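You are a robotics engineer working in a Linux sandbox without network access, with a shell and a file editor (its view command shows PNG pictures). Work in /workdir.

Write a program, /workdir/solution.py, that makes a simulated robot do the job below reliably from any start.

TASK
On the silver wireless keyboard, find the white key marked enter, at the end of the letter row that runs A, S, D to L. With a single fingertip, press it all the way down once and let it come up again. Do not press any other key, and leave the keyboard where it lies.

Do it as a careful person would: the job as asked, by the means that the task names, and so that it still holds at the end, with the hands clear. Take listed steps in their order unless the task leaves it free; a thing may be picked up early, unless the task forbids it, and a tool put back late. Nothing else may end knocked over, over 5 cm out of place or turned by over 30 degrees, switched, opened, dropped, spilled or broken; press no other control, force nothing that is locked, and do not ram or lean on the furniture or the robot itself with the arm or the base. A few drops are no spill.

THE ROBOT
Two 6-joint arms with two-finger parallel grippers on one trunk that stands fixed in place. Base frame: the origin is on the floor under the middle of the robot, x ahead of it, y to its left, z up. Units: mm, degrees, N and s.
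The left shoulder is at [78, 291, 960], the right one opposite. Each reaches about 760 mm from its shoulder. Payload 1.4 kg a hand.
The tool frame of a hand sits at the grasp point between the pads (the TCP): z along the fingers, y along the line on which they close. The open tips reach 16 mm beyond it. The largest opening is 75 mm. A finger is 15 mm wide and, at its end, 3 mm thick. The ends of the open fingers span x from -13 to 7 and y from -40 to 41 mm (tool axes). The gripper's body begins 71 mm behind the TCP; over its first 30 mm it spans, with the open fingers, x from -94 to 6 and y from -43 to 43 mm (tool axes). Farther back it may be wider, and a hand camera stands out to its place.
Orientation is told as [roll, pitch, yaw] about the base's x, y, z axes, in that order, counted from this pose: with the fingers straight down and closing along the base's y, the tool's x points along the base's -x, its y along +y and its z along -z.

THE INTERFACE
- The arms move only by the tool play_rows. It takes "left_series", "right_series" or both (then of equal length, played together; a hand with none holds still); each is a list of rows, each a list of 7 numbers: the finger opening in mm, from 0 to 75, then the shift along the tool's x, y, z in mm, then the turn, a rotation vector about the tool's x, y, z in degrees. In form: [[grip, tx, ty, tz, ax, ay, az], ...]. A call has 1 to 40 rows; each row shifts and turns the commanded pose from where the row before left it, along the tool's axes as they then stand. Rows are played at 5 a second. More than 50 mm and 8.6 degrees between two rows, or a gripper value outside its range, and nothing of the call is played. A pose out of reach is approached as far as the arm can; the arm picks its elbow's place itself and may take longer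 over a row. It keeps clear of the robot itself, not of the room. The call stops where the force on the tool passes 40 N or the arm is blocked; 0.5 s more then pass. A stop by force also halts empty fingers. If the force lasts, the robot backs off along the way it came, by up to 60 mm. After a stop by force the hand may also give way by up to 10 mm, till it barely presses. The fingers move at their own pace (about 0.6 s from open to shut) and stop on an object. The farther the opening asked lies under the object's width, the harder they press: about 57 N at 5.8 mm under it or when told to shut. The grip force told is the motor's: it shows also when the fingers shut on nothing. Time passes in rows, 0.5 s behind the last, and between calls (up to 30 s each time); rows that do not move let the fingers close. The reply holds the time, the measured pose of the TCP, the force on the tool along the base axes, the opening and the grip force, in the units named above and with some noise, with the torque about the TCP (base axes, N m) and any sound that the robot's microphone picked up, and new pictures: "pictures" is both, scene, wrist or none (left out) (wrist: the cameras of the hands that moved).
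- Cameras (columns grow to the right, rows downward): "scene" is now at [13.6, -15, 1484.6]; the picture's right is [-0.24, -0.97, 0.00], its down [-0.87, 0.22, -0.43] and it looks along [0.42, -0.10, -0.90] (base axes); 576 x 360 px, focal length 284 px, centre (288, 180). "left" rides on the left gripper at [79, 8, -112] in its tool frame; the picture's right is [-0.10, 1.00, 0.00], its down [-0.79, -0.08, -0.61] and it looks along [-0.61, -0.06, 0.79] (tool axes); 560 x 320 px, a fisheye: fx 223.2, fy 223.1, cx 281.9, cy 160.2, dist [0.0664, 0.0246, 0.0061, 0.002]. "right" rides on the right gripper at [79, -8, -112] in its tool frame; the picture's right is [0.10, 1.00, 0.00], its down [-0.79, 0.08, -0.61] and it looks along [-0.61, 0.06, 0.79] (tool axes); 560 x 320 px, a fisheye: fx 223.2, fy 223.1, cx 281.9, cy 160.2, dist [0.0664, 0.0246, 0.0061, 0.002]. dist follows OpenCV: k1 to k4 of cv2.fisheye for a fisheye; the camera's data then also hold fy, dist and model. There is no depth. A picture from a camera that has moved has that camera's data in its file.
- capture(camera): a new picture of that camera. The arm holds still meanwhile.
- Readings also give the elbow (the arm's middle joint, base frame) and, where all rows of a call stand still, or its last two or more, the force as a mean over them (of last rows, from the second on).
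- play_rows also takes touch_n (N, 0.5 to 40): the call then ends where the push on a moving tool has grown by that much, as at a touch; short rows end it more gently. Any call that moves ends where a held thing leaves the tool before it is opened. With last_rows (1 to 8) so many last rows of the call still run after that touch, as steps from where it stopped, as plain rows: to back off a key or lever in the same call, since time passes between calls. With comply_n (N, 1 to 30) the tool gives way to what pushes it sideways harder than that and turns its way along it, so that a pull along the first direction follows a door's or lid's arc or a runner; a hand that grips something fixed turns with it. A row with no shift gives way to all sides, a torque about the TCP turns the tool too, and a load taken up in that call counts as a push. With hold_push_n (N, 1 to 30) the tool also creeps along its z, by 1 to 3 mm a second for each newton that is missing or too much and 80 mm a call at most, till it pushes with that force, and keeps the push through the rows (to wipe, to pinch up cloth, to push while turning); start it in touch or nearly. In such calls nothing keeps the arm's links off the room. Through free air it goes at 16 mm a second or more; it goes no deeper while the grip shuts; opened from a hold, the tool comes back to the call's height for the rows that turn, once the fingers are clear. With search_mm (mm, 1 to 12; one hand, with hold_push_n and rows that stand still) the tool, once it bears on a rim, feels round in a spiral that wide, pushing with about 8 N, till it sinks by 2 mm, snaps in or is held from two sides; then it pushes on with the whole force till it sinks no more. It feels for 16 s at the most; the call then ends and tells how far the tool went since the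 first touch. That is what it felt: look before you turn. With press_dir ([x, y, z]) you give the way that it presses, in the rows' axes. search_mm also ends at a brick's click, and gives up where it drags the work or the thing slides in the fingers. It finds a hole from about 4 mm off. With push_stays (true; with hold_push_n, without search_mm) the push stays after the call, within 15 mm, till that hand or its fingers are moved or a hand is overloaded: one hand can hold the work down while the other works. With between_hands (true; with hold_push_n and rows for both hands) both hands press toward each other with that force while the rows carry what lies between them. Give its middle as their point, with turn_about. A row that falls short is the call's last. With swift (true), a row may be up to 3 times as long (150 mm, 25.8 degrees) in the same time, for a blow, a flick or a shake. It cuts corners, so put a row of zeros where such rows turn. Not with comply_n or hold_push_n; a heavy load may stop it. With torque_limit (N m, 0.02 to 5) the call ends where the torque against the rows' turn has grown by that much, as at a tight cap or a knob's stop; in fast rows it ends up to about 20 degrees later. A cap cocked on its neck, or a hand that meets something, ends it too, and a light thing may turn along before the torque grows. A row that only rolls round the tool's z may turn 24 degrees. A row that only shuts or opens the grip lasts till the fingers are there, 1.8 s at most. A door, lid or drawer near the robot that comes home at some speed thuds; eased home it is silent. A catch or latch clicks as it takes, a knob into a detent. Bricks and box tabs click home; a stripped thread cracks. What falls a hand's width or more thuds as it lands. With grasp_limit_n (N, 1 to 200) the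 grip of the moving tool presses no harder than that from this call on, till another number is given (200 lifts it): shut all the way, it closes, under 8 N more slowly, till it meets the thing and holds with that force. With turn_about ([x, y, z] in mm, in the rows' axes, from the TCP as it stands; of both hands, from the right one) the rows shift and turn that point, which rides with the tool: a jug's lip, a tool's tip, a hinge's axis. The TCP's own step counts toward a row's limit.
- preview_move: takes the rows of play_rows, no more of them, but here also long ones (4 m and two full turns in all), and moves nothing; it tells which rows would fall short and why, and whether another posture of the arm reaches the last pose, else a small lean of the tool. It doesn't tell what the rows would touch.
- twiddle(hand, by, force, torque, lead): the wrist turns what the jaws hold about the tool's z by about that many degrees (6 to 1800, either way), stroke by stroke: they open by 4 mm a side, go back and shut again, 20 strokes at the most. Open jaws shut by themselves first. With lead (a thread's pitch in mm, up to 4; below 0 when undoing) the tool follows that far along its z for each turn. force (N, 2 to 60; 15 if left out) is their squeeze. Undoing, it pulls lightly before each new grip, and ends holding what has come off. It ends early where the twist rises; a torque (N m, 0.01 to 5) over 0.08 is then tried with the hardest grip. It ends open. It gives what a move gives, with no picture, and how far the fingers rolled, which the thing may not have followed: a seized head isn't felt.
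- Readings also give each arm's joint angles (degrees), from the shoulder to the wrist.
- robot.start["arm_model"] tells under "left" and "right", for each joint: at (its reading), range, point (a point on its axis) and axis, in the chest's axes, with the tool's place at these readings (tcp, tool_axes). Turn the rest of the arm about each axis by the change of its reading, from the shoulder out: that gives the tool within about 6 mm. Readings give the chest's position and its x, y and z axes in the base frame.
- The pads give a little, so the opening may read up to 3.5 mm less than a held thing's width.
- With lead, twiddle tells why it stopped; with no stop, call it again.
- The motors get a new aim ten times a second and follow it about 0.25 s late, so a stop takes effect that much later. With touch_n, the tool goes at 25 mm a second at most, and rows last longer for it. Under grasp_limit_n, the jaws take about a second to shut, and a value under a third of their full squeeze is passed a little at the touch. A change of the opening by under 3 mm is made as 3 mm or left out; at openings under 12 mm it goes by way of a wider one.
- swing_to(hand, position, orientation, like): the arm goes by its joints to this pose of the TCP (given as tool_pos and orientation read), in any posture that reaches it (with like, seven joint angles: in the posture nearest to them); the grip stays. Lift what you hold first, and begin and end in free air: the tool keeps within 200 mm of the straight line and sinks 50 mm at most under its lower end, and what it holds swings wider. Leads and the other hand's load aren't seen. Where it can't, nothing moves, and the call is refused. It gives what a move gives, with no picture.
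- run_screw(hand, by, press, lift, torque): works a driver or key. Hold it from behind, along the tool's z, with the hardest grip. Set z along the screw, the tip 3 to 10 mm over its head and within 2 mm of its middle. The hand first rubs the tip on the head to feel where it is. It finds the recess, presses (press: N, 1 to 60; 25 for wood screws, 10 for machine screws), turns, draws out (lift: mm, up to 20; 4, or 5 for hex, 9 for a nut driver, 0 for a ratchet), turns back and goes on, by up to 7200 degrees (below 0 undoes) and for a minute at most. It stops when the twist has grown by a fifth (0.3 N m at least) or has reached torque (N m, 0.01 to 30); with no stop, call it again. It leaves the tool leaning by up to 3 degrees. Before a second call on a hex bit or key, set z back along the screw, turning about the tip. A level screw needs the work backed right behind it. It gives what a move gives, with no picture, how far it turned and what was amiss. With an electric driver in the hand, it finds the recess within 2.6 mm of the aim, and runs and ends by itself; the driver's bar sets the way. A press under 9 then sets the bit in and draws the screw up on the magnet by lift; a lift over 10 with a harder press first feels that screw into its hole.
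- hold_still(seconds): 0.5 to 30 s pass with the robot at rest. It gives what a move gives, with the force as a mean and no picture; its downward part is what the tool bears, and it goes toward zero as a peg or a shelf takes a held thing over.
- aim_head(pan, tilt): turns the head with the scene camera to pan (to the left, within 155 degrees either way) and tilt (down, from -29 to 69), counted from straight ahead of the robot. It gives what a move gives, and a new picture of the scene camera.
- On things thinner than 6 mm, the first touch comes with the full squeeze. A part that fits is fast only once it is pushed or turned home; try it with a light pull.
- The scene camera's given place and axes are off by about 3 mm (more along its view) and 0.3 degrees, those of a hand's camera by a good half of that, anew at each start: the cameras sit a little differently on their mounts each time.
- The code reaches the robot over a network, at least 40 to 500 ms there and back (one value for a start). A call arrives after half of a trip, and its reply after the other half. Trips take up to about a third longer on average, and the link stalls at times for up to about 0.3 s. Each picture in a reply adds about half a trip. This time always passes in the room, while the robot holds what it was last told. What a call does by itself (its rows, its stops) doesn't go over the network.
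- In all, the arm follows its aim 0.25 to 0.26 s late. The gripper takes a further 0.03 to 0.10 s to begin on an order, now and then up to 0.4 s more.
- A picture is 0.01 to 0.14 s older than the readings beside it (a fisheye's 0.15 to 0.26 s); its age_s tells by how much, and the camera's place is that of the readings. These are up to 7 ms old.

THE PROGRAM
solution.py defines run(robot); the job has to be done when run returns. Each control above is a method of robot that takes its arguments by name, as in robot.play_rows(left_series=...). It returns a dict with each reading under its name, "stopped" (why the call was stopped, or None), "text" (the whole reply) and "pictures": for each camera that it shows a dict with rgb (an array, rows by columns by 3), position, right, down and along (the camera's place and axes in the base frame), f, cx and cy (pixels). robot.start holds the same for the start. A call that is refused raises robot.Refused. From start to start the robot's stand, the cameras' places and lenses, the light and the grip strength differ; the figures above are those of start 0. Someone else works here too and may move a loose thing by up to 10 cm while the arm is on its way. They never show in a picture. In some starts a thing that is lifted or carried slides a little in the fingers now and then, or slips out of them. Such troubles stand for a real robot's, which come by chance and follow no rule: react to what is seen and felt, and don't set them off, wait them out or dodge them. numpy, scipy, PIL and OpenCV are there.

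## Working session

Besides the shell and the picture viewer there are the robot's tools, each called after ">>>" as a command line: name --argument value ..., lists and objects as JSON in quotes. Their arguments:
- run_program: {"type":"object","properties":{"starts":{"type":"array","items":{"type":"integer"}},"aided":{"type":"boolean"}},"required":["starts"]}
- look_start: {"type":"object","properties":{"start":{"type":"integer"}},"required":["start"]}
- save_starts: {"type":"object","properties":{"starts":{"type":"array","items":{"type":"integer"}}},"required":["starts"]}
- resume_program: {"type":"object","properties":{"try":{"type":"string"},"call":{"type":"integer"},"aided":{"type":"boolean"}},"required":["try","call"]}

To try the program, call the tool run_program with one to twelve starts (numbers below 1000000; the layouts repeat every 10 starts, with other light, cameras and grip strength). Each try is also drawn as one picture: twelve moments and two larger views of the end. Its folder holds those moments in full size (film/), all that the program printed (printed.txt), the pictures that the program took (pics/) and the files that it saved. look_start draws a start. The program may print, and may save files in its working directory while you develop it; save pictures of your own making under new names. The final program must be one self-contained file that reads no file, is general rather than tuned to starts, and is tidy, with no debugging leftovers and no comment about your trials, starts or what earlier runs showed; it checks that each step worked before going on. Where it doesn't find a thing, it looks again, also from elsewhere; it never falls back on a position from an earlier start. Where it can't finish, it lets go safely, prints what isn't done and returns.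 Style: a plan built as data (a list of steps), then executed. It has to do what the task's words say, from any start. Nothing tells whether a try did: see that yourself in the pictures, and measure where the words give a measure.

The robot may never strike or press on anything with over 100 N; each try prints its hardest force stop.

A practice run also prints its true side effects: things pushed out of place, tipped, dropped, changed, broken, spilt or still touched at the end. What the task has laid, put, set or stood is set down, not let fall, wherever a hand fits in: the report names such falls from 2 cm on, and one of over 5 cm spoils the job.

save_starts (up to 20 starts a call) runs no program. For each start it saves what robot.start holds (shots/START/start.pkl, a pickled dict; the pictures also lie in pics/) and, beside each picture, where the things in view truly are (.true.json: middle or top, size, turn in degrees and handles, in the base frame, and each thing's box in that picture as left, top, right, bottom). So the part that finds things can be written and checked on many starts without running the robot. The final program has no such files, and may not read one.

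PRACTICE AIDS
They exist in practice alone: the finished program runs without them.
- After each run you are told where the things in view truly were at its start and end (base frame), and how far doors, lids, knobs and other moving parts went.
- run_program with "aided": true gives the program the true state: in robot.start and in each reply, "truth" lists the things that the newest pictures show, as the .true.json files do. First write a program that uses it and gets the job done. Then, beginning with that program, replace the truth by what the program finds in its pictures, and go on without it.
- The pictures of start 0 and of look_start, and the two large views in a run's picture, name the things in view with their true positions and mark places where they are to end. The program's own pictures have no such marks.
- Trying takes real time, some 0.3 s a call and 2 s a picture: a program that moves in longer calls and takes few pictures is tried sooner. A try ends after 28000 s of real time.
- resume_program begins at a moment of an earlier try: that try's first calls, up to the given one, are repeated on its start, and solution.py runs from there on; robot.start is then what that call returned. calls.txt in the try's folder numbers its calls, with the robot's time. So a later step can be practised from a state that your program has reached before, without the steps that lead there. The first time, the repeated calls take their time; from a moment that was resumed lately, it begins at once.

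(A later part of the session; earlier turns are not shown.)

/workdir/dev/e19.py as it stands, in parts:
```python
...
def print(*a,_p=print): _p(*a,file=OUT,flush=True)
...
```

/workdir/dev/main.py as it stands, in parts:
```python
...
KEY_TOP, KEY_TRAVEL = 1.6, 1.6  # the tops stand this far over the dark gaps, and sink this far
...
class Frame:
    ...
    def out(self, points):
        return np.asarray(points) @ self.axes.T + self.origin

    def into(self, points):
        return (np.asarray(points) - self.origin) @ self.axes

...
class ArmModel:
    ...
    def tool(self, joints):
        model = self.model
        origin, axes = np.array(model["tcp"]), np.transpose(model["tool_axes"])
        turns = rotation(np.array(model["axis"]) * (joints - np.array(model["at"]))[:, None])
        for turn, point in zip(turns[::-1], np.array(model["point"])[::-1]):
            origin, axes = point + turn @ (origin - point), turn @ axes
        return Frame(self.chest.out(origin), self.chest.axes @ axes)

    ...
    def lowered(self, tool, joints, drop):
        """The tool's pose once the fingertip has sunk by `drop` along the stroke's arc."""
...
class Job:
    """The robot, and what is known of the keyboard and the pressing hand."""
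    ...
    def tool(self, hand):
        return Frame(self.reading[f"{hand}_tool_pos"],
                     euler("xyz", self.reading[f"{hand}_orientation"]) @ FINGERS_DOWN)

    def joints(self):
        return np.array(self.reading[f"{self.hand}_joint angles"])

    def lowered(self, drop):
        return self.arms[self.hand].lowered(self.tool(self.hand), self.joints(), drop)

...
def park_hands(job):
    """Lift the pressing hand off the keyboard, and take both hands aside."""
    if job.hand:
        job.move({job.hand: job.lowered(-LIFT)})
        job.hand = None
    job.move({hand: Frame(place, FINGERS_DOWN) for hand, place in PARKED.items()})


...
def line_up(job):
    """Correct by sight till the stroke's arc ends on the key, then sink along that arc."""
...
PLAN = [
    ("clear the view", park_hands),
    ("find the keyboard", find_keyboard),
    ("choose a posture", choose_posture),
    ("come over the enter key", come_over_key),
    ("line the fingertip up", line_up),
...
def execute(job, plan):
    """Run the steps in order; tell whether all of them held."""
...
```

>>> run_program --starts '[200,201,202,203,204,205,206,207,208,209]'

```text
start 200: the program ran to its end; ended at 36 s after 15 calls; force stops 0; side effects: none; picture: runs/023_start200/film.png
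truly, at the start (base frame, mm): enter key middle [577.0, -15.0, 749.0], slid to -0.0 (shut 0.0, open 2.0); alt key middle [539.0, 193.0, 746.0], slid to -0.0 (shut 0.0, open 2.0); control key middle [539.0, 222.0, 746.0], slid to -0.0 (shut 0.0, open 2.0); space key middle [539.0, 100.0, 746.0], slid to -0.0 (shut 0.0, open 2.0); letter x key middle [558.0, 163.0, 748.0], slid to -0.0 (shut 0.0, open 2.0); letter c key middle [558.0, 144.0, 748.0], slid to -0.0 (shut 0.0, open 2.0); letter z key middle [558.0, 183.0, 748.0], slid to -0.0 (shut 0.0, open 2.0); letter v key middle [558.0, 124.0, 748.0], slid to -0.0 (shut 0.0, open 2.0); shift key middle [558.0, 214.0, 748.0], slid to -0.0 (shut 0.0, open 2.0); letter b key middle [558.0, 105.0, 748.0], slid to -0.0 (shut 0.0, open 2.0); letter n key middle [558.0, 85.0, 748.0], slid to -0.0 (shut 0.0, open 2.0); letter d key middle [577.0, 154.0, 749.0], slid to -0.0 (shut 0.0, open 2.0); letter s key middle [577.0, 173.0, 749.0], slid to -0.0 (shut 0.0, open 2.0); letter f key middle [577.0, 134.0, 749.0], slid to -0.0 (shut 0.0, open 2.0); letter a key middle [577.0, 193.0, 749.0], slid to -0.0 (shut 0.0, open 2.0); letter g key middle [577.0, 115.0, 749.0], slid to -0.0 (shut 0.0, open 2.0)
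truly, at the end (base frame, mm): enter key middle [577.0, -15.0, 749.0], slid to -0.0 (shut 0.0, open 2.0); control key middle [539.0, 222.0, 746.0], slid to -0.0 (shut 0.0, open 2.0); alt key middle [539.0, 193.0, 746.0], slid to -0.0 (shut 0.0, open 2.0); shift key middle [558.0, 214.0, 748.0], slid to -0.0 (shut 0.0, open 2.0); letter z key middle [558.0, 183.0, 748.0], slid to -0.0 (shut 0.0, open 2.0); caps key middle [577.0, 219.0, 749.0], slid to -0.0 (shut 0.0, open 2.0); letter x key middle [558.0, 163.0, 748.0], slid to -0.0 (shut 0.0, open 2.0); letter a key middle [577.0, 193.0, 749.0], slid to -0.0 (shut 0.0, open 2.0); tab key middle [595.0, 222.0, 750.0], slid to -0.0 (shut 0.0, open 2.0); letter c key middle [558.0, 144.0, 748.0], slid to -0.0 (shut 0.0, open 2.0); letter s key middle [577.0, 173.0, 749.0], slid to -0.0 (shut 0.0, open 2.0); letter q key middle [595.0, 197.0, 750.0], slid to -0.0 (shut 0.0, open 2.0); letter d key middle [577.0, 154.0, 749.0], slid to -0.0 (shut 0.0, open 2.0); letter v key middle [558.0, 124.0, 748.0], slid to -0.0 (shut 0.0, open 2.0); number one key middle [614.0, 227.0, 752.0], slid to -0.0 (shut 0.0, open 2.0); space key middle [539.0, 100.0, 746.0], slid to -0.0 (shut 0.0, open 2.0)
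truly, parts that move: enter key slides from 0 (shut) to 2 (open) mm: -0 at the start, -0 to -0 on the way, -0 at the end; alt key slides from 0 (shut) to 2 (open) mm: -0 at the start, -0 to -0 on the way, -0 at the end; control key slides from 0 (shut) to 2 (open) mm: -0 at the start, -0 to -0 on the way, -0 at the end; space key slides from 0 (shut) to 2 (open) mm: -0 at the start, -0 to -0 on the way, -0 at the end; letter x key slides from 0 (shut) to 2 (open) mm: -0 at the start, -0 to -0 on the way, -0 at the end; letter c key slides from 0 (shut) to 2 (open) mm: -0 at the start, -0 to -0 on the way, -0 at the end; letter z key slides from 0 (shut) to 2 (open) mm: -0 at the start, -0 to -0 on the way, -0 at the end; letter v key slides from 0 (shut) to 2 (open) mm: -0 at the start, -0 to -0 on the way, -0 at the end
done: enter was pressed once and let up

start 201: the program ran to its end; ended at 30 s after 12 calls; force stops 0; side effects: none; picture: runs/023_start201/film.png
truly, at the start (base frame, mm): enter key middle [527.0, -65.0, 749.0], slid to -0.0 (shut 0.0, open 2.0); space key middle [489.0, 50.0, 746.0], slid to -0.0 (shut 0.0, open 2.0); alt key middle [489.0, 143.0, 746.0], slid to -0.0 (shut 0.0, open 2.0); letter c key middle [508.0, 94.0, 748.0], slid to -0.0 (shut 0.0, open 2.0); letter v key middle [508.0, 74.0, 748.0], slid to -0.0 (shut 0.0, open 2.0); letter x key middle [508.0, 113.0, 748.0], slid to -0.0 (shut 0.0, open 2.0); letter b key middle [508.0, 55.0, 748.0], slid to -0.0 (shut 0.0, open 2.0); control key middle [489.0, 172.0, 746.0], slid to -0.0 (shut 0.0, open 2.0); letter z key middle [508.0, 133.0, 748.0], slid to -0.0 (shut 0.0, open 2.0); letter n key middle [508.0, 35.0, 748.0], slid to -0.0 (shut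 0.0, open 2.0); letter m key middle [508.0, 16.0, 748.0], slid to -0.0 (shut 0.0, open 2.0); shift key middle [508.0, 164.0, 748.0], slid to -0.0 (shut 0.0, open 2.0); letter f key middle [527.0, 84.0, 749.0], slid to -0.0 (shut 0.0, open 2.0); letter d key middle [527.0, 104.0, 749.0], slid to -0.0 (shut 0.0, open 2.0); letter g key middle [527.0, 65.0, 749.0], slid to -0.0 (shut 0.0, open 2.0); letter s key middle [527.0, 123.0, 749.0], slid to -0.0 (shut 0.0, open 2.0)
truly, at the end (base frame, mm): enter key middle [527.0, -65.0, 749.0], slid to -0.0 (shut 0.0, open 2.0); control key middle [489.0, 172.0, 746.0], slid to -0.0 (shut 0.0, open 2.0); shift key middle [508.0, 164.0, 748.0], slid to -0.0 (shut 0.0, open 2.0); alt key middle [489.0, 143.0, 746.0], slid to -0.0 (shut 0.0, open 2.0); caps key middle [527.0, 169.0, 749.0], slid to -0.0 (shut 0.0, open 2.0); letter z key middle [508.0, 133.0, 748.0], slid to -0.0 (shut 0.0, open 2.0); tab key middle [545.0, 172.0, 750.0], slid to -0.0 (shut 0.0, open 2.0); letter a key middle [527.0, 143.0, 749.0], slid to -0.0 (shut 0.0, open 2.0); letter x key middle [508.0, 113.0, 748.0], slid to -0.0 (shut 0.0, open 2.0); number one key middle [564.0, 177.0, 752.0], slid to -0.0 (shut 0.0, open 2.0); letter q key middle [545.0, 147.0, 750.0], slid to -0.0 (shut 0.0, open 2.0); letter s key middle [527.0, 123.0, 749.0], slid to -0.0 (shut 0.0, open 2.0); down arrow key middle [489.0, -57.0, 746.0], slid to -0.0 (shut 0.0, open 2.0); up arrow key middle [508.0, -70.0, 748.0], slid to -0.0 (shut 0.0, open 2.0); letter c key middle [508.0, 94.0, 748.0], slid to -0.0 (shut 0.0, open 2.0); number two key middle [564.0, 157.0, 752.0], slid to -0.0 (shut 0.0, open 2.0)
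truly, parts that move: enter key slides from 0 (shut) to 2 (open) mm: -0 at the start, -0 to -0 on the way, -0 at the end; space key slides from 0 (shut) to 2 (open) mm: -0 at the start, -0 to -0 on the way, -0 at the end; alt key slides from 0 (shut) to 2 (open) mm: -0 at the start, -0 to -0 on the way, -0 at the end; letter c key slides from 0 (shut) to 2 (open) mm: -0 at the start, -0 to -0 on the way, -0 at the end; letter v key slides from 0 (shut) to 2 (open) mm: -0 at the start, -0 to -0 on the way, -0 at the end; letter x key slides from 0 (shut) to 2 (open) mm: -0 at the start, -0 to -0 on the way, -0 at the end; letter b key slides from 0 (shut) to 2 (open) mm: -0 at the start, -0 to -0 on the way, -0 at the end; control key slides from 0 (shut) to 2 (open) mm: -0 at the start, -0 to -0 on the way, -0 at the end
done: enter was pressed once and let up

start 202: the program ran to its end; ended at 32 s after 12 calls; force stops 0; side effects: none; picture: runs/023_start202/film.png
truly, at the start (base frame, mm): enter key middle [527.0, -15.0, 749.0], slid to -0.0 (shut 0.0, open 2.0); space key middle [489.0, 100.0, 746.0], slid to -0.0 (shut 0.0, open 2.0); alt key middle [489.0, 193.0, 746.0], slid to -0.0 (shut 0.0, open 2.0); letter v key middle [508.0, 124.0, 748.0], slid to -0.0 (shut 0.0, open 2.0); letter c key middle [508.0, 144.0, 748.0], slid to -0.0 (shut 0.0, open 2.0); letter b key middle [508.0, 105.0, 748.0], slid to -0.0 (shut 0.0, open 2.0); letter x key middle [508.0, 163.0, 748.0], slid to -0.0 (shut 0.0, open 2.0); letter n key middle [508.0, 85.0, 748.0], slid to -0.0 (shut 0.0, open 2.0); control key middle [489.0, 222.0, 746.0], slid to -0.0 (shut 0.0, open 2.0); letter z key middle [508.0, 183.0, 748.0], slid to -0.0 (shut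 0.0, open 2.0); letter m key middle [508.0, 66.0, 748.0], slid to -0.0 (shut 0.0, open 2.0); comma key middle [508.0, 46.0, 748.0], slid to -0.0 (shut 0.0, open 2.0); forward arrow key middle [489.0, -27.0, 746.0], slid to -0.0 (shut 0.0, open 2.0); back arrow key middle [489.0, 12.0, 746.0], slid to -0.0 (shut 0.0, open 2.0); letter f key middle [527.0, 134.0, 749.0], slid to -0.0 (shut 0.0, open 2.0); shift key middle [508.0, 214.0, 748.0], slid to -0.0 (shut 0.0, open 2.0)
truly, at the end (base frame, mm): enter key middle [527.0, -15.0, 749.0], slid to -0.0 (shut 0.0, open 2.0); control key middle [489.0, 222.0, 746.0], slid to -0.0 (shut 0.0, open 2.0); alt key middle [489.0, 193.0, 746.0], slid to -0.0 (shut 0.0, open 2.0); shift key middle [508.0, 214.0, 748.0], slid to -0.0 (shut 0.0, open 2.0); caps key middle [527.0, 219.0, 749.0], slid to -0.0 (shut 0.0, open 2.0); letter z key middle [508.0, 183.0, 748.0], slid to -0.0 (shut 0.0, open 2.0); letter a key middle [527.0, 193.0, 749.0], slid to -0.0 (shut 0.0, open 2.0); letter x key middle [508.0, 163.0, 748.0], slid to -0.0 (shut 0.0, open 2.0); tab key middle [545.0, 222.0, 750.0], slid to -0.0 (shut 0.0, open 2.0); letter s key middle [527.0, 173.0, 749.0], slid to -0.0 (shut 0.0, open 2.0); letter c key middle [508.0, 144.0, 748.0], slid to -0.0 (shut 0.0, open 2.0); letter q key middle [545.0, 197.0, 750.0], slid to -0.0 (shut 0.0, open 2.0); number one key middle [564.0, 227.0, 752.0], slid to -0.0 (shut 0.0, open 2.0); letter d key middle [527.0, 154.0, 749.0], slid to -0.0 (shut 0.0, open 2.0); letter w key middle [545.0, 178.0, 750.0], slid to -0.0 (shut 0.0, open 2.0); letter v key middle [508.0, 124.0, 748.0], slid to -0.0 (shut 0.0, open 2.0)
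truly, parts that move: enter key slides from 0 (shut) to 2 (open) mm: -0 at the start, -0 to -0 on the way, -0 at the end; space key slides from 0 (shut) to 2 (open) mm: -0 at the start, -0 to -0 on the way, -0 at the end; alt key slides from 0 (shut) to 2 (open) mm: -0 at the start, -0 to -0 on the way, -0 at the end; letter v key slides from 0 (shut) to 2 (open) mm: -0 at the start, -0 to -0 on the way, -0 at the end; letter c key slides from 0 (shut) to 2 (open) mm: -0 at the start, -0 to -0 on the way, -0 at the end; letter b key slides from 0 (shut) to 2 (open) mm: -0 at the start, -0 to -0 on the way, -0 at the end; letter x key slides from 0 (shut) to 2 (open) mm: -0 at the start, -0 to -0 on the way, -0 at the end; letter n key slides from 0 (shut) to 2 (open) mm: -0 at the start, -0 to -0 on the way, -0 at the end
done: enter was pressed once and let up

start 203: the program ran to its end; ended at 33 s after 14 calls; force stops 0; side effects: none; picture: runs/023_start203/film.png
truly, at the start (base frame, mm): enter key middle [627.0, -15.0, 749.0], slid to -0.0 (shut 0.0, open 2.0); space key middle [589.0, 100.0, 746.0], slid to -0.0 (shut 0.0, open 2.0); alt key middle [589.0, 193.0, 746.0], slid to -0.0 (shut 0.0, open 2.0); control key middle [589.0, 222.0, 746.0], slid to -0.0 (shut 0.0, open 2.0); letter x key middle [608.0, 163.0, 748.0], slid to -0.0 (shut 0.0, open 2.0); up arrow key middle [608.0, -20.0, 748.0], slid to -0.0 (shut 0.0, open 2.0); shift key middle [608.0, 214.0, 748.0], slid to -0.0 (shut 0.0, open 2.0)
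truly, at the end (base frame, mm): enter key middle [627.0, -15.0, 749.0], slid to -0.0 (shut 0.0, open 2.0); control key middle [590.0, 222.0, 746.0], slid to -0.0 (shut 0.0, open 2.0); alt key middle [590.0, 193.0, 746.0], slid to -0.0 (shut 0.0, open 2.0); shift key middle [608.0, 214.0, 748.0], slid to -0.0 (shut 0.0, open 2.0); caps key middle [627.0, 219.0, 749.0], slid to -0.0 (shut 0.0, open 2.0); letter x key middle [608.0, 163.0, 748.0], slid to -0.0 (shut 0.0, open 2.0); tab key middle [645.0, 222.0, 750.0], slid to -0.0 (shut 0.0, open 2.0); space key middle [590.0, 100.0, 746.0], slid to -0.0 (shut 0.0, open 2.0)
truly, parts that move: enter key slides from 0 (shut) to 2 (open) mm: -0 at the start, -0 to -0 on the way, -0 at the end; space key slides from 0 (shut) to 2 (open) mm: -0 at the start, -0 to -0 on the way, -0 at the end; alt key slides from 0 (shut) to 2 (open) mm: -0 at the start, -0 to -0 on the way, -0 at the end; control key slides from 0 (shut) to 2 (open) mm: -0 at the start, -0 to -0 on the way, -0 at the end; letter x key slides from 0 (shut) to 2 (open) mm: -0 at the start, -0 to -0 on the way, -0 at the end; up arrow key slides from 0 (shut) to 2 (open) mm: -0 at the start, -0 to -0 on the way, -0 at the end; shift key slides from 0 (shut) to 2 (open) mm: -0 at the start, -0 to -0 on the way, -0 at the end; caps key slides from 0 (shut) to 2 (open) mm: -0 at the start, -0 to -0 on the way, -0 at the end
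done: enter was pressed once and let up

start 204: the program ran to its end; ended at 47 s after 20 calls; force stops 0; side effects: none; picture: runs/023_start204/film.png
truly, at the start (base frame, mm): enter key middle [577.0, -15.0, 749.0], slid to -0.0 (shut 0.0, open 2.0); down arrow key middle [539.0, -7.0, 746.0], slid to -0.0 (shut 0.0, open 2.0); up arrow key middle [558.0, -20.0, 748.0], slid to -0.0 (shut 0.0, open 2.0); back arrow key middle [539.0, 12.0, 746.0], slid to -0.0 (shut 0.0, open 2.0); slash key middle [558.0, 7.0, 748.0], slid to -0.0 (shut 0.0, open 2.0); close bracket key middle [595.0, -22.0, 750.0], slid to -0.0 (shut 0.0, open 2.0); semicolon key middle [577.0, 17.0, 749.0], slid to -0.0 (shut 0.0, open 2.0); space key middle [539.0, 100.0, 746.0], slid to -0.0 (shut 0.0, open 2.0); backspace key middle [614.0, -17.0, 752.0], slid to -0.0 (shut 0.0, open 2.0); comma key middle [558.0, 46.0, 748.0], slid to -0.0 (shut 0.0, open 2.0); letter p key middle [595.0, 22.0, 750.0], slid to -0.0 (shut 0.0, open 2.0); alt key middle [539.0, 193.0, 746.0], slid to -0.0 (shut 0.0, open 2.0); letter b key middle [558.0, 105.0, 748.0], slid to -0.0 (shut 0.0, open 2.0); letter v key middle [558.0, 124.0, 748.0], slid to -0.0 (shut 0.0, open 2.0); letter n key middle [558.0, 85.0, 748.0], slid to -0.0 (shut 0.0, open 2.0); letter m key middle [558.0, 66.0, 748.0], slid to -0.0 (shut 0.0, open 2.0)
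truly, at the end (base frame, mm): enter key middle [577.0, -15.0, 749.0], slid to -0.0 (shut 0.0, open 2.0); control key middle [539.0, 222.0, 746.0], slid to -0.0 (shut 0.0, open 2.0); alt key middle [539.0, 193.0, 746.0], slid to -0.0 (shut 0.0, open 2.0); shift key middle [558.0, 214.0, 748.0], slid to -0.0 (shut 0.0, open 2.0); letter z key middle [558.0, 183.0, 748.0], slid to -0.0 (shut 0.0, open 2.0); caps key middle [577.0, 219.0, 749.0], slid to -0.0 (shut 0.0, open 2.0); letter a key middle [577.0, 193.0, 749.0], slid to -0.0 (shut 0.0, open 2.0); tab key middle [595.0, 222.0, 750.0], slid to -0.0 (shut 0.0, open 2.0); letter c key middle [558.0, 144.0, 748.0], slid to -0.0 (shut 0.0, open 2.0); letter d key middle [577.0, 154.0, 749.0], slid to -0.0 (shut 0.0, open 2.0); space key middle [539.0, 100.0, 746.0], slid to -0.0 (shut 0.0, open 2.0); letter b key middle [558.0, 105.0, 748.0], slid to -0.0 (shut 0.0, open 2.0); letter g key middle [577.0, 115.0, 749.0], slid to -0.0 (shut 0.0, open 2.0); letter n key middle [558.0, 85.0, 748.0], slid to -0.0 (shut 0.0, open 2.0); letter m key middle [558.0, 66.0, 748.0], slid to -0.0 (shut 0.0, open 2.0)
truly, parts that move: enter key slides from 0 (shut) to 2 (open) mm: -0 at the start, -0 to -0 on the way, -0 at the end; down arrow key slides from 0 (shut) to 2 (open) mm: -0 at the start, -0 to -0 on the way, -0 at the end; up arrow key slides from 0 (shut) to 2 (open) mm: -0 at the start, -0 to -0 on the way, -0 at the end; back arrow key slides from 0 (shut) to 2 (open) mm: -0 at the start, -0 to -0 on the way, -0 at the end; slash key slides from 0 (shut) to 2 (open) mm: -0 at the start, -0 to -0 on the way, -0 at the end; close bracket key slides from 0 (shut) to 2 (open) mm: -0 at the start, -0 to -0 on the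 way, -0 at the end; semicolon key slides from 0 (shut) to 2 (open) mm: -0 at the start, -0 to -0 on the way, -0 at the end; space key slides from 0 (shut) to 2 (open) mm: -0 at the start, -0 to -0 on the way, -0 at the end
could not tap the key: 2 clicks were heard instead of one
not confirmed: a key clicked, so none is pressed again

start 205: the program ran to its end; ended at 32 s after 12 calls; force stops 0; side effects: none; picture: runs/023_start205/film.png
truly, at the start (base frame, mm): enter key middle [527.0, -65.0, 749.0], slid to -0.0 (shut 0.0, open 2.0); space key middle [489.0, 50.0, 746.0], slid to -0.0 (shut 0.0, open 2.0); letter b key middle [508.0, 55.0, 748.0], slid to -0.0 (shut 0.0, open 2.0); letter v key middle [508.0, 74.0, 748.0], slid to -0.0 (shut 0.0, open 2.0); alt key middle [489.0, 143.0, 746.0], slid to -0.0 (shut 0.0, open 2.0); letter n key middle [508.0, 35.0, 748.0], slid to -0.0 (shut 0.0, open 2.0); letter c key middle [508.0, 94.0, 748.0], slid to -0.0 (shut 0.0, open 2.0); letter m key middle [508.0, 16.0, 748.0], slid to -0.0 (shut 0.0, open 2.0); letter x key middle [508.0, 113.0, 748.0], slid to -0.0 (shut 0.0, open 2.0); back arrow key middle [489.0, -38.0, 746.0], slid to -0.0 (shut 0.0, open 2.0); comma key middle [508.0, -4.0, 748.0], slid to -0.0 (shut 0.0, open 2.0); letter z key middle [508.0, 133.0, 748.0], slid to -0.0 (shut 0.0, open 2.0); control key middle [489.0, 172.0, 746.0], slid to -0.0 (shut 0.0, open 2.0); letter g key middle [527.0, 65.0, 749.0], slid to -0.0 (shut 0.0, open 2.0); letter h key middle [527.0, 45.0, 749.0], slid to -0.0 (shut 0.0, open 2.0); letter f key middle [527.0, 84.0, 749.0], slid to -0.0 (shut 0.0, open 2.0)
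truly, at the end (base frame, mm): enter key middle [527.0, -65.0, 749.0], slid to -0.0 (shut 0.0, open 2.0); control key middle [489.0, 172.0, 746.0], slid to -0.0 (shut 0.0, open 2.0); shift key middle [508.0, 164.0, 748.0], slid to -0.0 (shut 0.0, open 2.0); alt key middle [489.0, 143.0, 746.0], slid to -0.0 (shut 0.0, open 2.0); caps key middle [527.0, 169.0, 749.0], slid to -0.0 (shut 0.0, open 2.0); letter z key middle [508.0, 133.0, 748.0], slid to -0.0 (shut 0.0, open 2.0); tab key middle [545.0, 172.0, 750.0], slid to -0.0 (shut 0.0, open 2.0); letter a key middle [527.0, 143.0, 749.0], slid to -0.0 (shut 0.0, open 2.0); forward arrow key middle [489.0, -77.0, 746.0], slid to -0.0 (shut 0.0, open 2.0); letter x key middle [508.0, 113.0, 748.0], slid to -0.0 (shut 0.0, open 2.0); letter q key middle [545.0, 147.0, 750.0], slid to -0.0 (shut 0.0, open 2.0); letter s key middle [527.0, 123.0, 749.0], slid to -0.0 (shut 0.0, open 2.0); down arrow key middle [489.0, -57.0, 746.0], slid to -0.0 (shut 0.0, open 2.0); letter c key middle [508.0, 94.0, 748.0], slid to -0.0 (shut 0.0, open 2.0); number two key middle [564.0, 157.0, 752.0], slid to -0.0 (shut 0.0, open 2.0); up arrow key middle [508.0, -70.0, 748.0], slid to -0.0 (shut 0.0, open 2.0)
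truly, parts that move: enter key slides from 0 (shut) to 2 (open) mm: -0 at the start, -0 to -0 on the way, -0 at the end; space key slides from 0 (shut) to 2 (open) mm: -0 at the start, -0 to -0 on the way, -0 at the end; letter b key slides from 0 (shut) to 2 (open) mm: -0 at the start, -0 to -0 on the way, -0 at the end; letter v key slides from 0 (shut) to 2 (open) mm: -0 at the start, -0 to -0 on the way, -0 at the end; alt key slides from 0 (shut) to 2 (open) mm: -0 at the start, -0 to -0 on the way, -0 at the end; letter n key slides from 0 (shut) to 2 (open) mm: -0 at the start, -0 to -0 on the way, -0 at the end; letter c key slides from 0 (shut) to 2 (open) mm: -0 at the start, -0 to -0 on the way, -0 at the end; letter m key slides from 0 (shut) to 2 (open) mm: -0 at the start, -0 to -0 on the way, -0 at the end
done: enter was pressed once and let up

start 206: the program ran to its end; ended at 33 s after 14 calls; force stops 0; side effects: none; picture: runs/023_start206/film.png
truly, at the start (base frame, mm): enter key middle [527.0, -15.0, 749.0], slid to -0.0 (shut 0.0, open 2.0); forward arrow key middle [489.0, -27.0, 746.0], slid to -0.0 (shut 0.0, open 2.0); space key middle [489.0, 100.0, 746.0], slid to -0.0 (shut 0.0, open 2.0); down arrow key middle [489.0, -7.0, 746.0], slid to -0.0 (shut 0.0, open 2.0); alt key middle [489.0, 193.0, 746.0], slid to -0.0 (shut 0.0, open 2.0); up arrow key middle [508.0, -20.0, 748.0], slid to -0.0 (shut 0.0, open 2.0); letter v key middle [508.0, 124.0, 748.0], slid to -0.0 (shut 0.0, open 2.0); letter b key middle [508.0, 105.0, 748.0], slid to -0.0 (shut 0.0, open 2.0); letter c key middle [508.0, 144.0, 748.0], slid to -0.0 (shut 0.0, open 2.0); letter n key middle [508.0, 85.0, 748.0], slid to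 -0.0 (shut 0.0, open 2.0); letter x key middle [508.0, 163.0, 748.0], slid to -0.0 (shut 0.0, open 2.0); letter m key middle [508.0, 66.0, 748.0], slid to -0.0 (shut 0.0, open 2.0); letter z key middle [508.0, 183.0, 748.0], slid to -0.0 (shut 0.0, open 2.0); control key middle [489.0, 222.0, 746.0], slid to -0.0 (shut 0.0, open 2.0); back arrow key middle [489.0, 12.0, 746.0], slid to -0.0 (shut 0.0, open 2.0); comma key middle [508.0, 46.0, 748.0], slid to -0.0 (shut 0.0, open 2.0)
truly, at the end (base frame, mm): enter key middle [527.0, -15.0, 749.0], slid to -0.0 (shut 0.0, open 2.0); control key middle [489.0, 222.0, 746.0], slid to -0.0 (shut 0.0, open 2.0); alt key middle [489.0, 193.0, 746.0], slid to -0.0 (shut 0.0, open 2.0); shift key middle [508.0, 214.0, 748.0], slid to -0.0 (shut 0.0, open 2.0); caps key middle [527.0, 219.0, 749.0], slid to -0.0 (shut 0.0, open 2.0); letter z key middle [508.0, 183.0, 748.0], slid to -0.0 (shut 0.0, open 2.0); letter a key middle [527.0, 193.0, 749.0], slid to -0.0 (shut 0.0, open 2.0); letter x key middle [508.0, 163.0, 748.0], slid to -0.0 (shut 0.0, open 2.0); tab key middle [545.0, 222.0, 750.0], slid to -0.0 (shut 0.0, open 2.0); letter s key middle [527.0, 173.0, 749.0], slid to -0.0 (shut 0.0, open 2.0); letter c key middle [508.0, 144.0, 748.0], slid to -0.0 (shut 0.0, open 2.0); letter q key middle [545.0, 197.0, 750.0], slid to -0.0 (shut 0.0, open 2.0); letter d key middle [527.0, 154.0, 749.0], slid to -0.0 (shut 0.0, open 2.0); letter w key middle [545.0, 178.0, 750.0], slid to -0.0 (shut 0.0, open 2.0); letter v key middle [508.0, 124.0, 748.0], slid to -0.0 (shut 0.0, open 2.0); number two key middle [564.0, 207.0, 752.0], slid to -0.0 (shut 0.0, open 2.0)
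truly, parts that move: enter key slides from 0 (shut) to 2 (open) mm: -0 at the start, -0 to -0 on the way, -0 at the end; forward arrow key slides from 0 (shut) to 2 (open) mm: -0 at the start, -0 to -0 on the way, -0 at the end; space key slides from 0 (shut) to 2 (open) mm: -0 at the start, -0 to -0 on the way, -0 at the end; down arrow key slides from 0 (shut) to 2 (open) mm: -0 at the start, -0 to -0 on the way, -0 at the end; alt key slides from 0 (shut) to 2 (open) mm: -0 at the start, -0 to -0 on the way, -0 at the end; up arrow key slides from 0 (shut) to 2 (open) mm: -0 at the start, -0 to -0 on the way, -0 at the end; letter v key slides from 0 (shut) to 2 (open) mm: -0 at the start, -0 to -0 on the way, -0 at the end; letter b key slides from 0 (shut) to 2 (open) mm: -0 at the start, -0 to -0 on the way, -0 at the end
done: enter was pressed once and let up

start 207: the program ran to its end; ended at 36 s after 12 calls; force stops 0; side effects: none; picture: runs/023_start207/film.png
truly, at the start (base frame, mm): enter key middle [627.0, -15.0, 749.0], slid to -0.0 (shut 0.0, open 2.0); alt key middle [589.0, 193.0, 746.0], slid to -0.0 (shut 0.0, open 2.0); control key middle [589.0, 222.0, 746.0], slid to -0.0 (shut 0.0, open 2.0); space key middle [589.0, 100.0, 746.0], slid to -0.0 (shut 0.0, open 2.0); letter z key middle [608.0, 183.0, 748.0], slid to -0.0 (shut 0.0, open 2.0); letter x key middle [608.0, 163.0, 748.0], slid to -0.0 (shut 0.0, open 2.0); letter c key middle [608.0, 144.0, 748.0], slid to -0.0 (shut 0.0, open 2.0); shift key middle [608.0, 214.0, 748.0], slid to -0.0 (shut 0.0, open 2.0); letter v key middle [608.0, 124.0, 748.0], slid to -0.0 (shut 0.0, open 2.0); letter b key middle [608.0, 105.0, 748.0], slid to -0.0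 (shut 0.0, open 2.0); letter n key middle [608.0, 85.0, 748.0], slid to -0.0 (shut 0.0, open 2.0); letter s key middle [627.0, 173.0, 749.0], slid to -0.0 (shut 0.0, open 2.0); letter a key middle [627.0, 192.0, 749.0], slid to -0.0 (shut 0.0, open 2.0); letter d key middle [627.0, 153.0, 749.0], slid to -0.0 (shut 0.0, open 2.0); letter f key middle [627.0, 134.0, 749.0], slid to -0.0 (shut 0.0, open 2.0); caps key middle [627.0, 219.0, 749.0], slid to -0.0 (shut 0.0, open 2.0)
truly, at the end (base frame, mm): enter key middle [627.0, -14.0, 749.0], slid to -0.0 (shut 0.0, open 2.0); control key middle [590.0, 222.0, 746.0], slid to -0.0 (shut 0.0, open 2.0); alt key middle [590.0, 193.0, 746.0], slid to -0.0 (shut 0.0, open 2.0); shift key middle [608.0, 215.0, 748.0], slid to -0.0 (shut 0.0, open 2.0); letter z key middle [608.0, 183.0, 748.0], slid to -0.0 (shut 0.0, open 2.0); caps key middle [627.0, 220.0, 749.0], slid to -0.0 (shut 0.0, open 2.0); letter x key middle [608.0, 164.0, 748.0], slid to -0.0 (shut 0.0, open 2.0); letter a key middle [627.0, 193.0, 749.0], slid to -0.0 (shut 0.0, open 2.0); letter c key middle [608.0, 144.0, 748.0], slid to -0.0 (shut 0.0, open 2.0); letter s key middle [627.0, 173.0, 749.0], slid to -0.0 (shut 0.0, open 2.0); tab key middle [645.0, 222.0, 750.0], slid to -0.0 (shut 0.0, open 2.0)
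truly, parts that move: enter key slides from 0 (shut) to 2 (open) mm: -0 at the start, -0 to -0 on the way, -0 at the end; alt key slides from 0 (shut) to 2 (open) mm: -0 at the start, -0 to -0 on the way, -0 at the end; control key slides from 0 (shut) to 2 (open) mm: -0 at the start, -0 to -0 on the way, -0 at the end; space key slides from 0 (shut) to 2 (open) mm: -0 at the start, -0 to -0 on the way, -0 at the end; letter z key slides from 0 (shut) to 2 (open) mm: -0 at the start, -0 to -0 on the way, -0 at the end; letter x key slides from 0 (shut) to 2 (open) mm: -0 at the start, -0 to -0 on the way, -0 at the end; letter c key slides from 0 (shut) to 2 (open) mm: -0 at the start, -0 to -0 on the way, -0 at the end; shift key slides from 0 (shut) to 2 (open) mm: -0 at the start, -0 to -0 on the way, -0 at the end
done: enter was pressed once and let up

start 208: the program ran to its end; ended at 32 s after 12 calls; force stops 0; side effects: none; picture: runs/023_start208/film.png
truly, at the start (base frame, mm): enter key middle [577.0, -15.0, 749.0], slid to -0.0 (shut 0.0, open 2.0); space key middle [539.0, 100.0, 746.0], slid to -0.0 (shut 0.0, open 2.0); back arrow key middle [539.0, 12.0, 746.0], slid to -0.0 (shut 0.0, open 2.0); letter n key middle [558.0, 85.0, 748.0], slid to -0.0 (shut 0.0, open 2.0); letter b key middle [558.0, 105.0, 748.0], slid to -0.0 (shut 0.0, open 2.0); letter m key middle [558.0, 66.0, 748.0], slid to -0.0 (shut 0.0, open 2.0); letter v key middle [558.0, 124.0, 748.0], slid to -0.0 (shut 0.0, open 2.0); alt key middle [539.0, 193.0, 746.0], slid to -0.0 (shut 0.0, open 2.0); down arrow key middle [539.0, -7.0, 746.0], slid to -0.0 (shut 0.0, open 2.0); comma key middle [558.0, 46.0, 748.0], slid to -0.0 (shut 0.0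, open 2.0); letter c key middle [558.0, 144.0, 748.0], slid to -0.0 (shut 0.0, open 2.0); full stop key middle [558.0, 27.0, 748.0], slid to -0.0 (shut 0.0, open 2.0); letter x key middle [558.0, 163.0, 748.0], slid to -0.0 (shut 0.0, open 2.0); forward arrow key middle [539.0, -27.0, 746.0], slid to -0.0 (shut 0.0, open 2.0); slash key middle [558.0, 7.0, 748.0], slid to -0.0 (shut 0.0, open 2.0); letter z key middle [558.0, 183.0, 748.0], slid to -0.0 (shut 0.0, open 2.0)
truly, at the end (base frame, mm): enter key middle [577.0, -15.0, 749.0], slid to -0.0 (shut 0.0, open 2.0); control key middle [540.0, 222.0, 746.0], slid to -0.0 (shut 0.0, open 2.0); alt key middle [540.0, 193.0, 746.0], slid to -0.0 (shut 0.0, open 2.0); shift key middle [558.0, 214.0, 748.0], slid to -0.0 (shut 0.0, open 2.0); letter z key middle [558.0, 183.0, 748.0], slid to -0.0 (shut 0.0, open 2.0); caps key middle [577.0, 219.0, 749.0], slid to -0.0 (shut 0.0, open 2.0); letter x key middle [558.0, 163.0, 748.0], slid to -0.0 (shut 0.0, open 2.0); tab key middle [595.0, 222.0, 750.0], slid to -0.0 (shut 0.0, open 2.0); letter c key middle [558.0, 144.0, 748.0], slid to -0.0 (shut 0.0, open 2.0); letter s key middle [577.0, 173.0, 749.0], slid to -0.0 (shut 0.0, open 2.0); letter d key middle [577.0, 154.0, 749.0], slid to -0.0 (shut 0.0, open 2.0); letter v key middle [558.0, 124.0, 748.0], slid to -0.0 (shut 0.0, open 2.0); space key middle [540.0, 100.0, 746.0], slid to -0.0 (shut 0.0, open 2.0); number one key middle [614.0, 227.0, 752.0], slid to -0.0 (shut 0.0, open 2.0); letter w key middle [595.0, 178.0, 750.0], slid to -0.0 (shut 0.0, open 2.0); letter f key middle [577.0, 134.0, 749.0], slid to -0.0 (shut 0.0, open 2.0)
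truly, parts that move: enter key slides from 0 (shut) to 2 (open) mm: -0 at the start, -0 to -0 on the way, -0 at the end; space key slides from 0 (shut) to 2 (open) mm: -0 at the start, -0 to -0 on the way, -0 at the end; back arrow key slides from 0 (shut) to 2 (open) mm: -0 at the start, -0 to -0 on the way, -0 at the end; letter n key slides from 0 (shut) to 2 (open) mm: -0 at the start, -0 to -0 on the way, -0 at the end; letter b key slides from 0 (shut) to 2 (open) mm: -0 at the start, -0 to -0 on the way, -0 at the end; letter m key slides from 0 (shut) to 2 (open) mm: -0 at the start, -0 to -0 on the way, -0 at the end; letter v key slides from 0 (shut) to 2 (open) mm: -0 at the start, -0 to -0 on the way, -0 at the end; alt key slides from 0 (shut) to 2 (open) mm: -0 at the start, -0 to -0 on the way, -0 at the end
done: enter was pressed once and let up

start 209: the program ran to its end; ended at 32 s after 12 calls; force stops 0; side effects: none; picture: runs/023_start209/film.png
truly, at the start (base frame, mm): enter key middle [527.0, -65.0, 749.0], slid to -0.0 (shut 0.0, open 2.0); alt key middle [489.0, 143.0, 746.0], slid to -0.0 (shut 0.0, open 2.0); control key middle [489.0, 172.0, 746.0], slid to -0.0 (shut 0.0, open 2.0); letter z key middle [508.0, 133.0, 748.0], slid to -0.0 (shut 0.0, open 2.0); shift key middle [508.0, 164.0, 748.0], slid to -0.0 (shut 0.0, open 2.0); letter x key middle [508.0, 113.0, 748.0], slid to -0.0 (shut 0.0, open 2.0); letter c key middle [508.0, 94.0, 748.0], slid to -0.0 (shut 0.0, open 2.0); space key middle [489.0, 50.0, 746.0], slid to -0.0 (shut 0.0, open 2.0); letter v key middle [508.0, 74.0, 748.0], slid to -0.0 (shut 0.0, open 2.0); letter a key middle [527.0, 143.0, 749.0], slid to -0.0 (shut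 0.0, open 2.0); letter s key middle [527.0, 123.0, 749.0], slid to -0.0 (shut 0.0, open 2.0); caps key middle [527.0, 169.0, 749.0], slid to -0.0 (shut 0.0, open 2.0); letter d key middle [527.0, 104.0, 749.0], slid to -0.0 (shut 0.0, open 2.0); letter b key middle [508.0, 55.0, 748.0], slid to -0.0 (shut 0.0, open 2.0); letter f key middle [527.0, 84.0, 749.0], slid to -0.0 (shut 0.0, open 2.0); letter g key middle [527.0, 65.0, 749.0], slid to -0.0 (shut 0.0, open 2.0)
truly, at the end (base frame, mm): enter key middle [527.0, -65.0, 749.0], slid to -0.0 (shut 0.0, open 2.0); control key middle [489.0, 172.0, 746.0], slid to -0.0 (shut 0.0, open 2.0); shift key middle [508.0, 164.0, 748.0], slid to -0.0 (shut 0.0, open 2.0); alt key middle [489.0, 143.0, 746.0], slid to -0.0 (shut 0.0, open 2.0); caps key middle [527.0, 169.0, 749.0], slid to -0.0 (shut 0.0, open 2.0); letter z key middle [508.0, 133.0, 748.0], slid to -0.0 (shut 0.0, open 2.0); tab key middle [545.0, 172.0, 750.0], slid to -0.0 (shut 0.0, open 2.0); letter a key middle [527.0, 143.0, 749.0], slid to -0.0 (shut 0.0, open 2.0); forward arrow key middle [489.0, -77.0, 746.0], slid to -0.0 (shut 0.0, open 2.0); letter x key middle [508.0, 113.0, 748.0], slid to -0.0 (shut 0.0, open 2.0); number one key middle [564.0, 177.0, 752.0], slid to -0.0 (shut 0.0, open 2.0); letter q key middle [545.0, 147.0, 750.0], slid to -0.0 (shut 0.0, open 2.0); letter s key middle [527.0, 123.0, 749.0], slid to -0.0 (shut 0.0, open 2.0); down arrow key middle [489.0, -57.0, 746.0], slid to -0.0 (shut 0.0, open 2.0); up arrow key middle [508.0, -70.0, 748.0], slid to -0.0 (shut 0.0, open 2.0); letter c key middle [508.0, 94.0, 748.0], slid to -0.0 (shut 0.0, open 2.0)
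truly, parts that move: enter key slides from 0 (shut) to 2 (open) mm: -0 at the start, -0 to -0 on the way, -0 at the end; alt key slides from 0 (shut) to 2 (open) mm: -0 at the start, -0 to -0 on the way, -0 at the end; control key slides from 0 (shut) to 2 (open) mm: -0 at the start, -0 to -0 on the way, -0 at the end; letter z key slides from 0 (shut) to 2 (open) mm: -0 at the start, -0 to -0 on the way, -0 at the end; shift key slides from 0 (shut) to 2 (open) mm: -0 at the start, -0 to -0 on the way, -0 at the end; letter x key slides from 0 (shut) to 2 (open) mm: -0 at the start, -0 to -0 on the way, -0 at the end; letter c key slides from 0 (shut) to 2 (open) mm: -0 at the start, -0 to -0 on the way, -0 at the end; space key slides from 0 (shut) to 2 (open) mm: -0 at the start, -0 to -0 on the way, -0 at the end
done: enter was pressed once and let up
```

View /workdir/runs/023_start204/film.png

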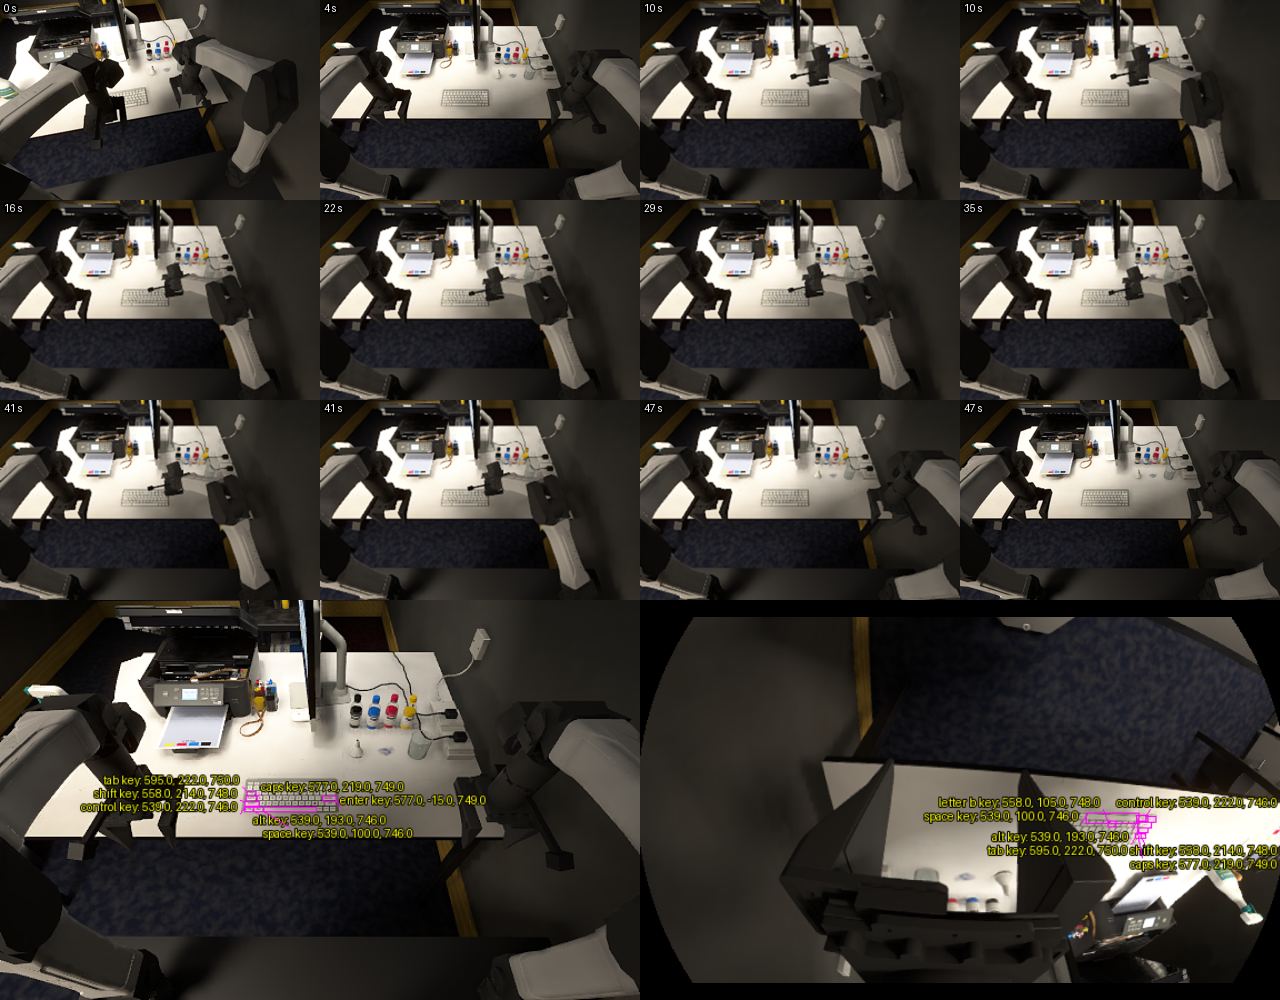

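```bash
cd /workdir; cp solution.py dev/final_a.py; cat runs/023_start204/calls.txt | tr '\n' ';'; ls runs/023_start204/pics | grep png | tr '\n' ' '; cat dev/mont.py
```

```text
1 2.5 s play_rows;2 3.9 s aim_head;3 9.7 s play_rows;4 11.3 s play_rows;5 14.1 s play_rows;6 15.9 s play_rows;7 17.6 s play_rows;8 19.1 s play_rows;9 20.7 s play_rows;10 22.2 s play_rows;11 25.2 s play_rows;12 27.1 s play_rows;13 29.1 s play_rows;14 30.6 s play_rows;15 32.1 s play_rows;16 33.7 s play_rows;17 35.3 s play_rows;18 41.4 s play_rows;19 42.9 s play_rows;20 47.1 s play_rows;000_left.png 000_right.png 000_scene.png 002_scene.png 005_right.png 006_right.png 007_right.png 009_right.png 010_right.png 011_right.png 012_right.png 014_right.png 015_right.png 016_right.png 018_right.png 019_right.png 020_right.png 021_right.png 023_right.png import sys, cv2, numpy as np
out,cols,sc=sys.argv[1],int(sys.argv[2]),float(sys.argv[3])
ims=[]
for f in sys.argv[4:]:
    im=cv2.imread(f); im=cv2.resize(im,None,fx=sc,fy=sc,interpolation=cv2.INTER_CUBIC if sc>=1 else cv2.INTER_AREA)
    cv2.putText(im,'/'.join(f.split('/')[-3::2]),(4,14),0,0.45,(0,255,255),1); ims.append(im)
H=max(i.shape[0] for i in ims);W=max(i.shape[1] for i in ims)
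rows=-(-len(ims)//cols); M=np.zeros((rows*H,cols*W,3),np.uint8)
for k,i in enumerate(ims): M[k//cols*H:k//cols*H+i.shape[0],k%cols*W:k%cols*W+i.shape[1]]=i
cv2.imwrite(out,M)
```

```bash
cd /workdir; python3 - <<'E'
import glob,cv2,numpy as np
ims=[]
for d in sorted(glob.glob('runs/023_*')):
    f=sorted(glob.glob(d+'/pics/*_right.png'))[-2]
    im=cv2.imread(f)[70:230,110:310]; im=cv2.rotate(im,cv2.ROTATE_90_COUNTERCLOCKWISE)
    im=cv2.resize(im,None,fx=1.9,fy=1.9,interpolation=cv2.INTER_CUBIC); cv2.putText(im,d[-3:],(4,16),0,0.55,(0,255,255),2); ims.append(im)
cv2.imwrite('pre_tap.png',np.vstack([np.hstack(ims[:5]),np.hstack(ims[5:])]))
E
```

```text
(no output)
```

View /workdir/pre_tap.png

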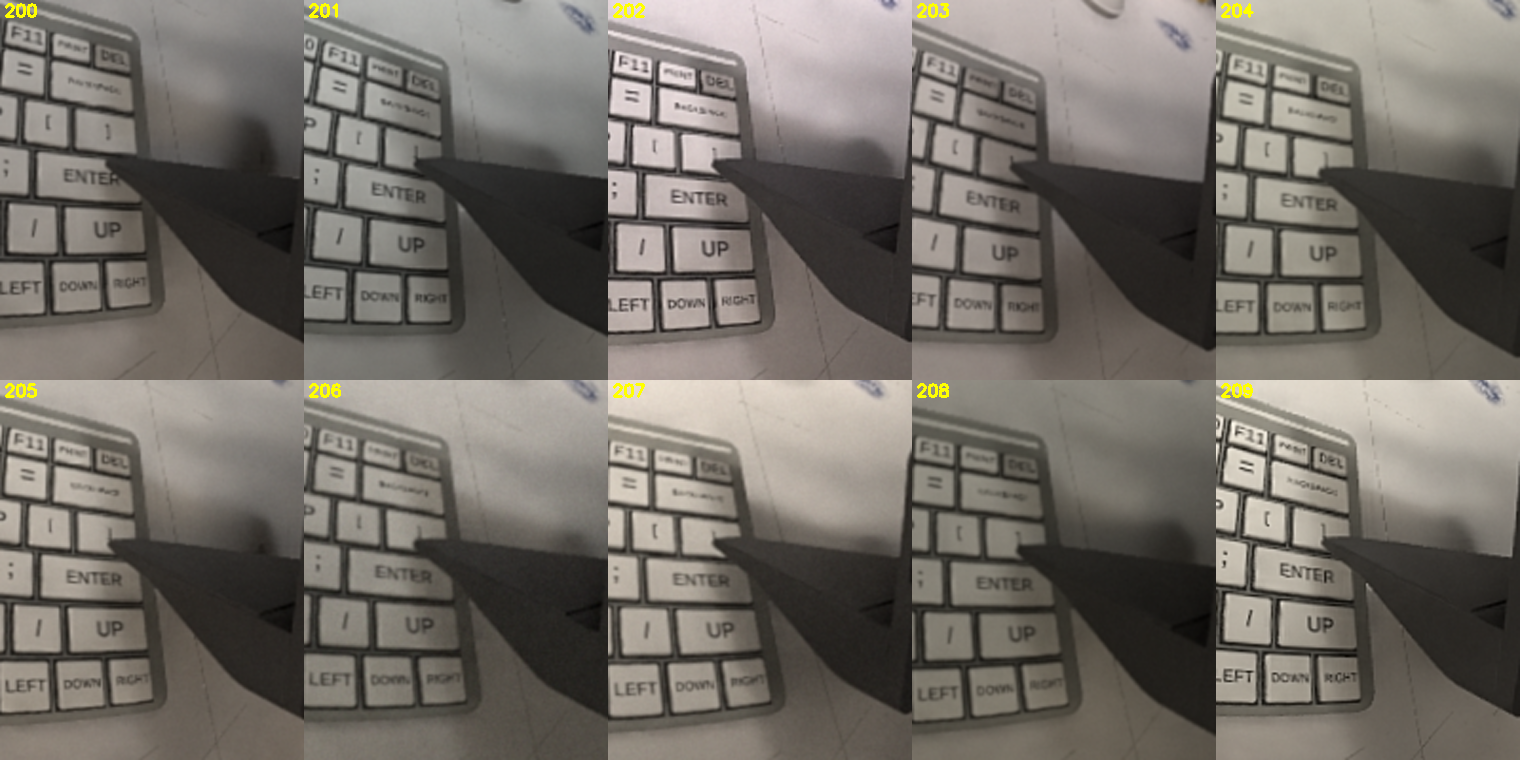

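```bash
cd /workdir; cat > dev/e20.py <<'E'

OUT=open('exp.txt','w')
np.set_printoptions(precision=1,suppress=True,linewidth=220)
def log(*a): print(*a,file=OUT,flush=True)
_watch,_play=Job.watch,Job.play
BLIND=[False]
def play(job,paths,look=False,swift=False): _play(job,paths,look and not BLIND[0],swift)
def watch(job,*a,**k):
    if BLIND[0]: job.tip=job.board.into(job.tool(job.hand).out(job.ftip))-[0,0,KEY_TOP]
    else:
        _watch(job,*a,**k); job.ftip=job.tool(job.hand).into(job.board.out(job.tip+[0,0,KEY_TOP]))
Job.watch,Job.play=watch,play
def keyval(job):
    return {t['name'][:5]:round(t['now'],2) for t in job.reading.get('truth',[]) if abs(t.get('now',0))>0.01}
def variant(job,v):
    t0=job.tip.copy(); depth=t0[2]+KEY_TRAVEL+(12 if v=='C' else 15); step=1.0 if v=='E' else 1.4
    down=list(np.linspace(0,depth,min(round(depth/step),34)+1)); P=lambda ds,sw: job.play({job.hand:[job.lowered(d) for d in ds]},swift=sw)
    kv={'enter':1.6}; c2=0
    if v in 'AE': P(down+[depth,depth-80],True)
    if v=='B': P(down+[depth]*3+[depth-80],True)
    if v=='D': P(down+[depth,depth-40,depth-80],False)
    if v=='C': P(down,False); kv=keyval(job)
    c1=job.clicks; job.watch()
    if v=='C': P([0,-80],True); c2=job.clicks-c1; job.watch()
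    log('TAP',v,c1,c2,kv,t0)
def run(robot):
    job=Job(robot); rng=np.random.default_rng(1); bad=0
    for k in range(24):
        BLIND[0]=False; job.clicks=0
        if not execute(job,PLAN[:5]): return
        log('LEAN',0,job.joints()); BLIND[0]=True
        try:
            for v in rng.permutation(list('ABCDE'*4)):
                job.clicks=0; line_up(job) if job.tip[2]>17 else None; variant(job,v)
        except (StepFailed,robot.Refused) as e:
            log('FAILED',e); bad+=1
            if bad>6: break
    BLIND[0]=False; park_hands(job)
E
cat dev/main.py dev/e20.py > solution.py; python3 -c "import ast;ast.parse(open('solution.py').read())"
```

```text
(no output)
```

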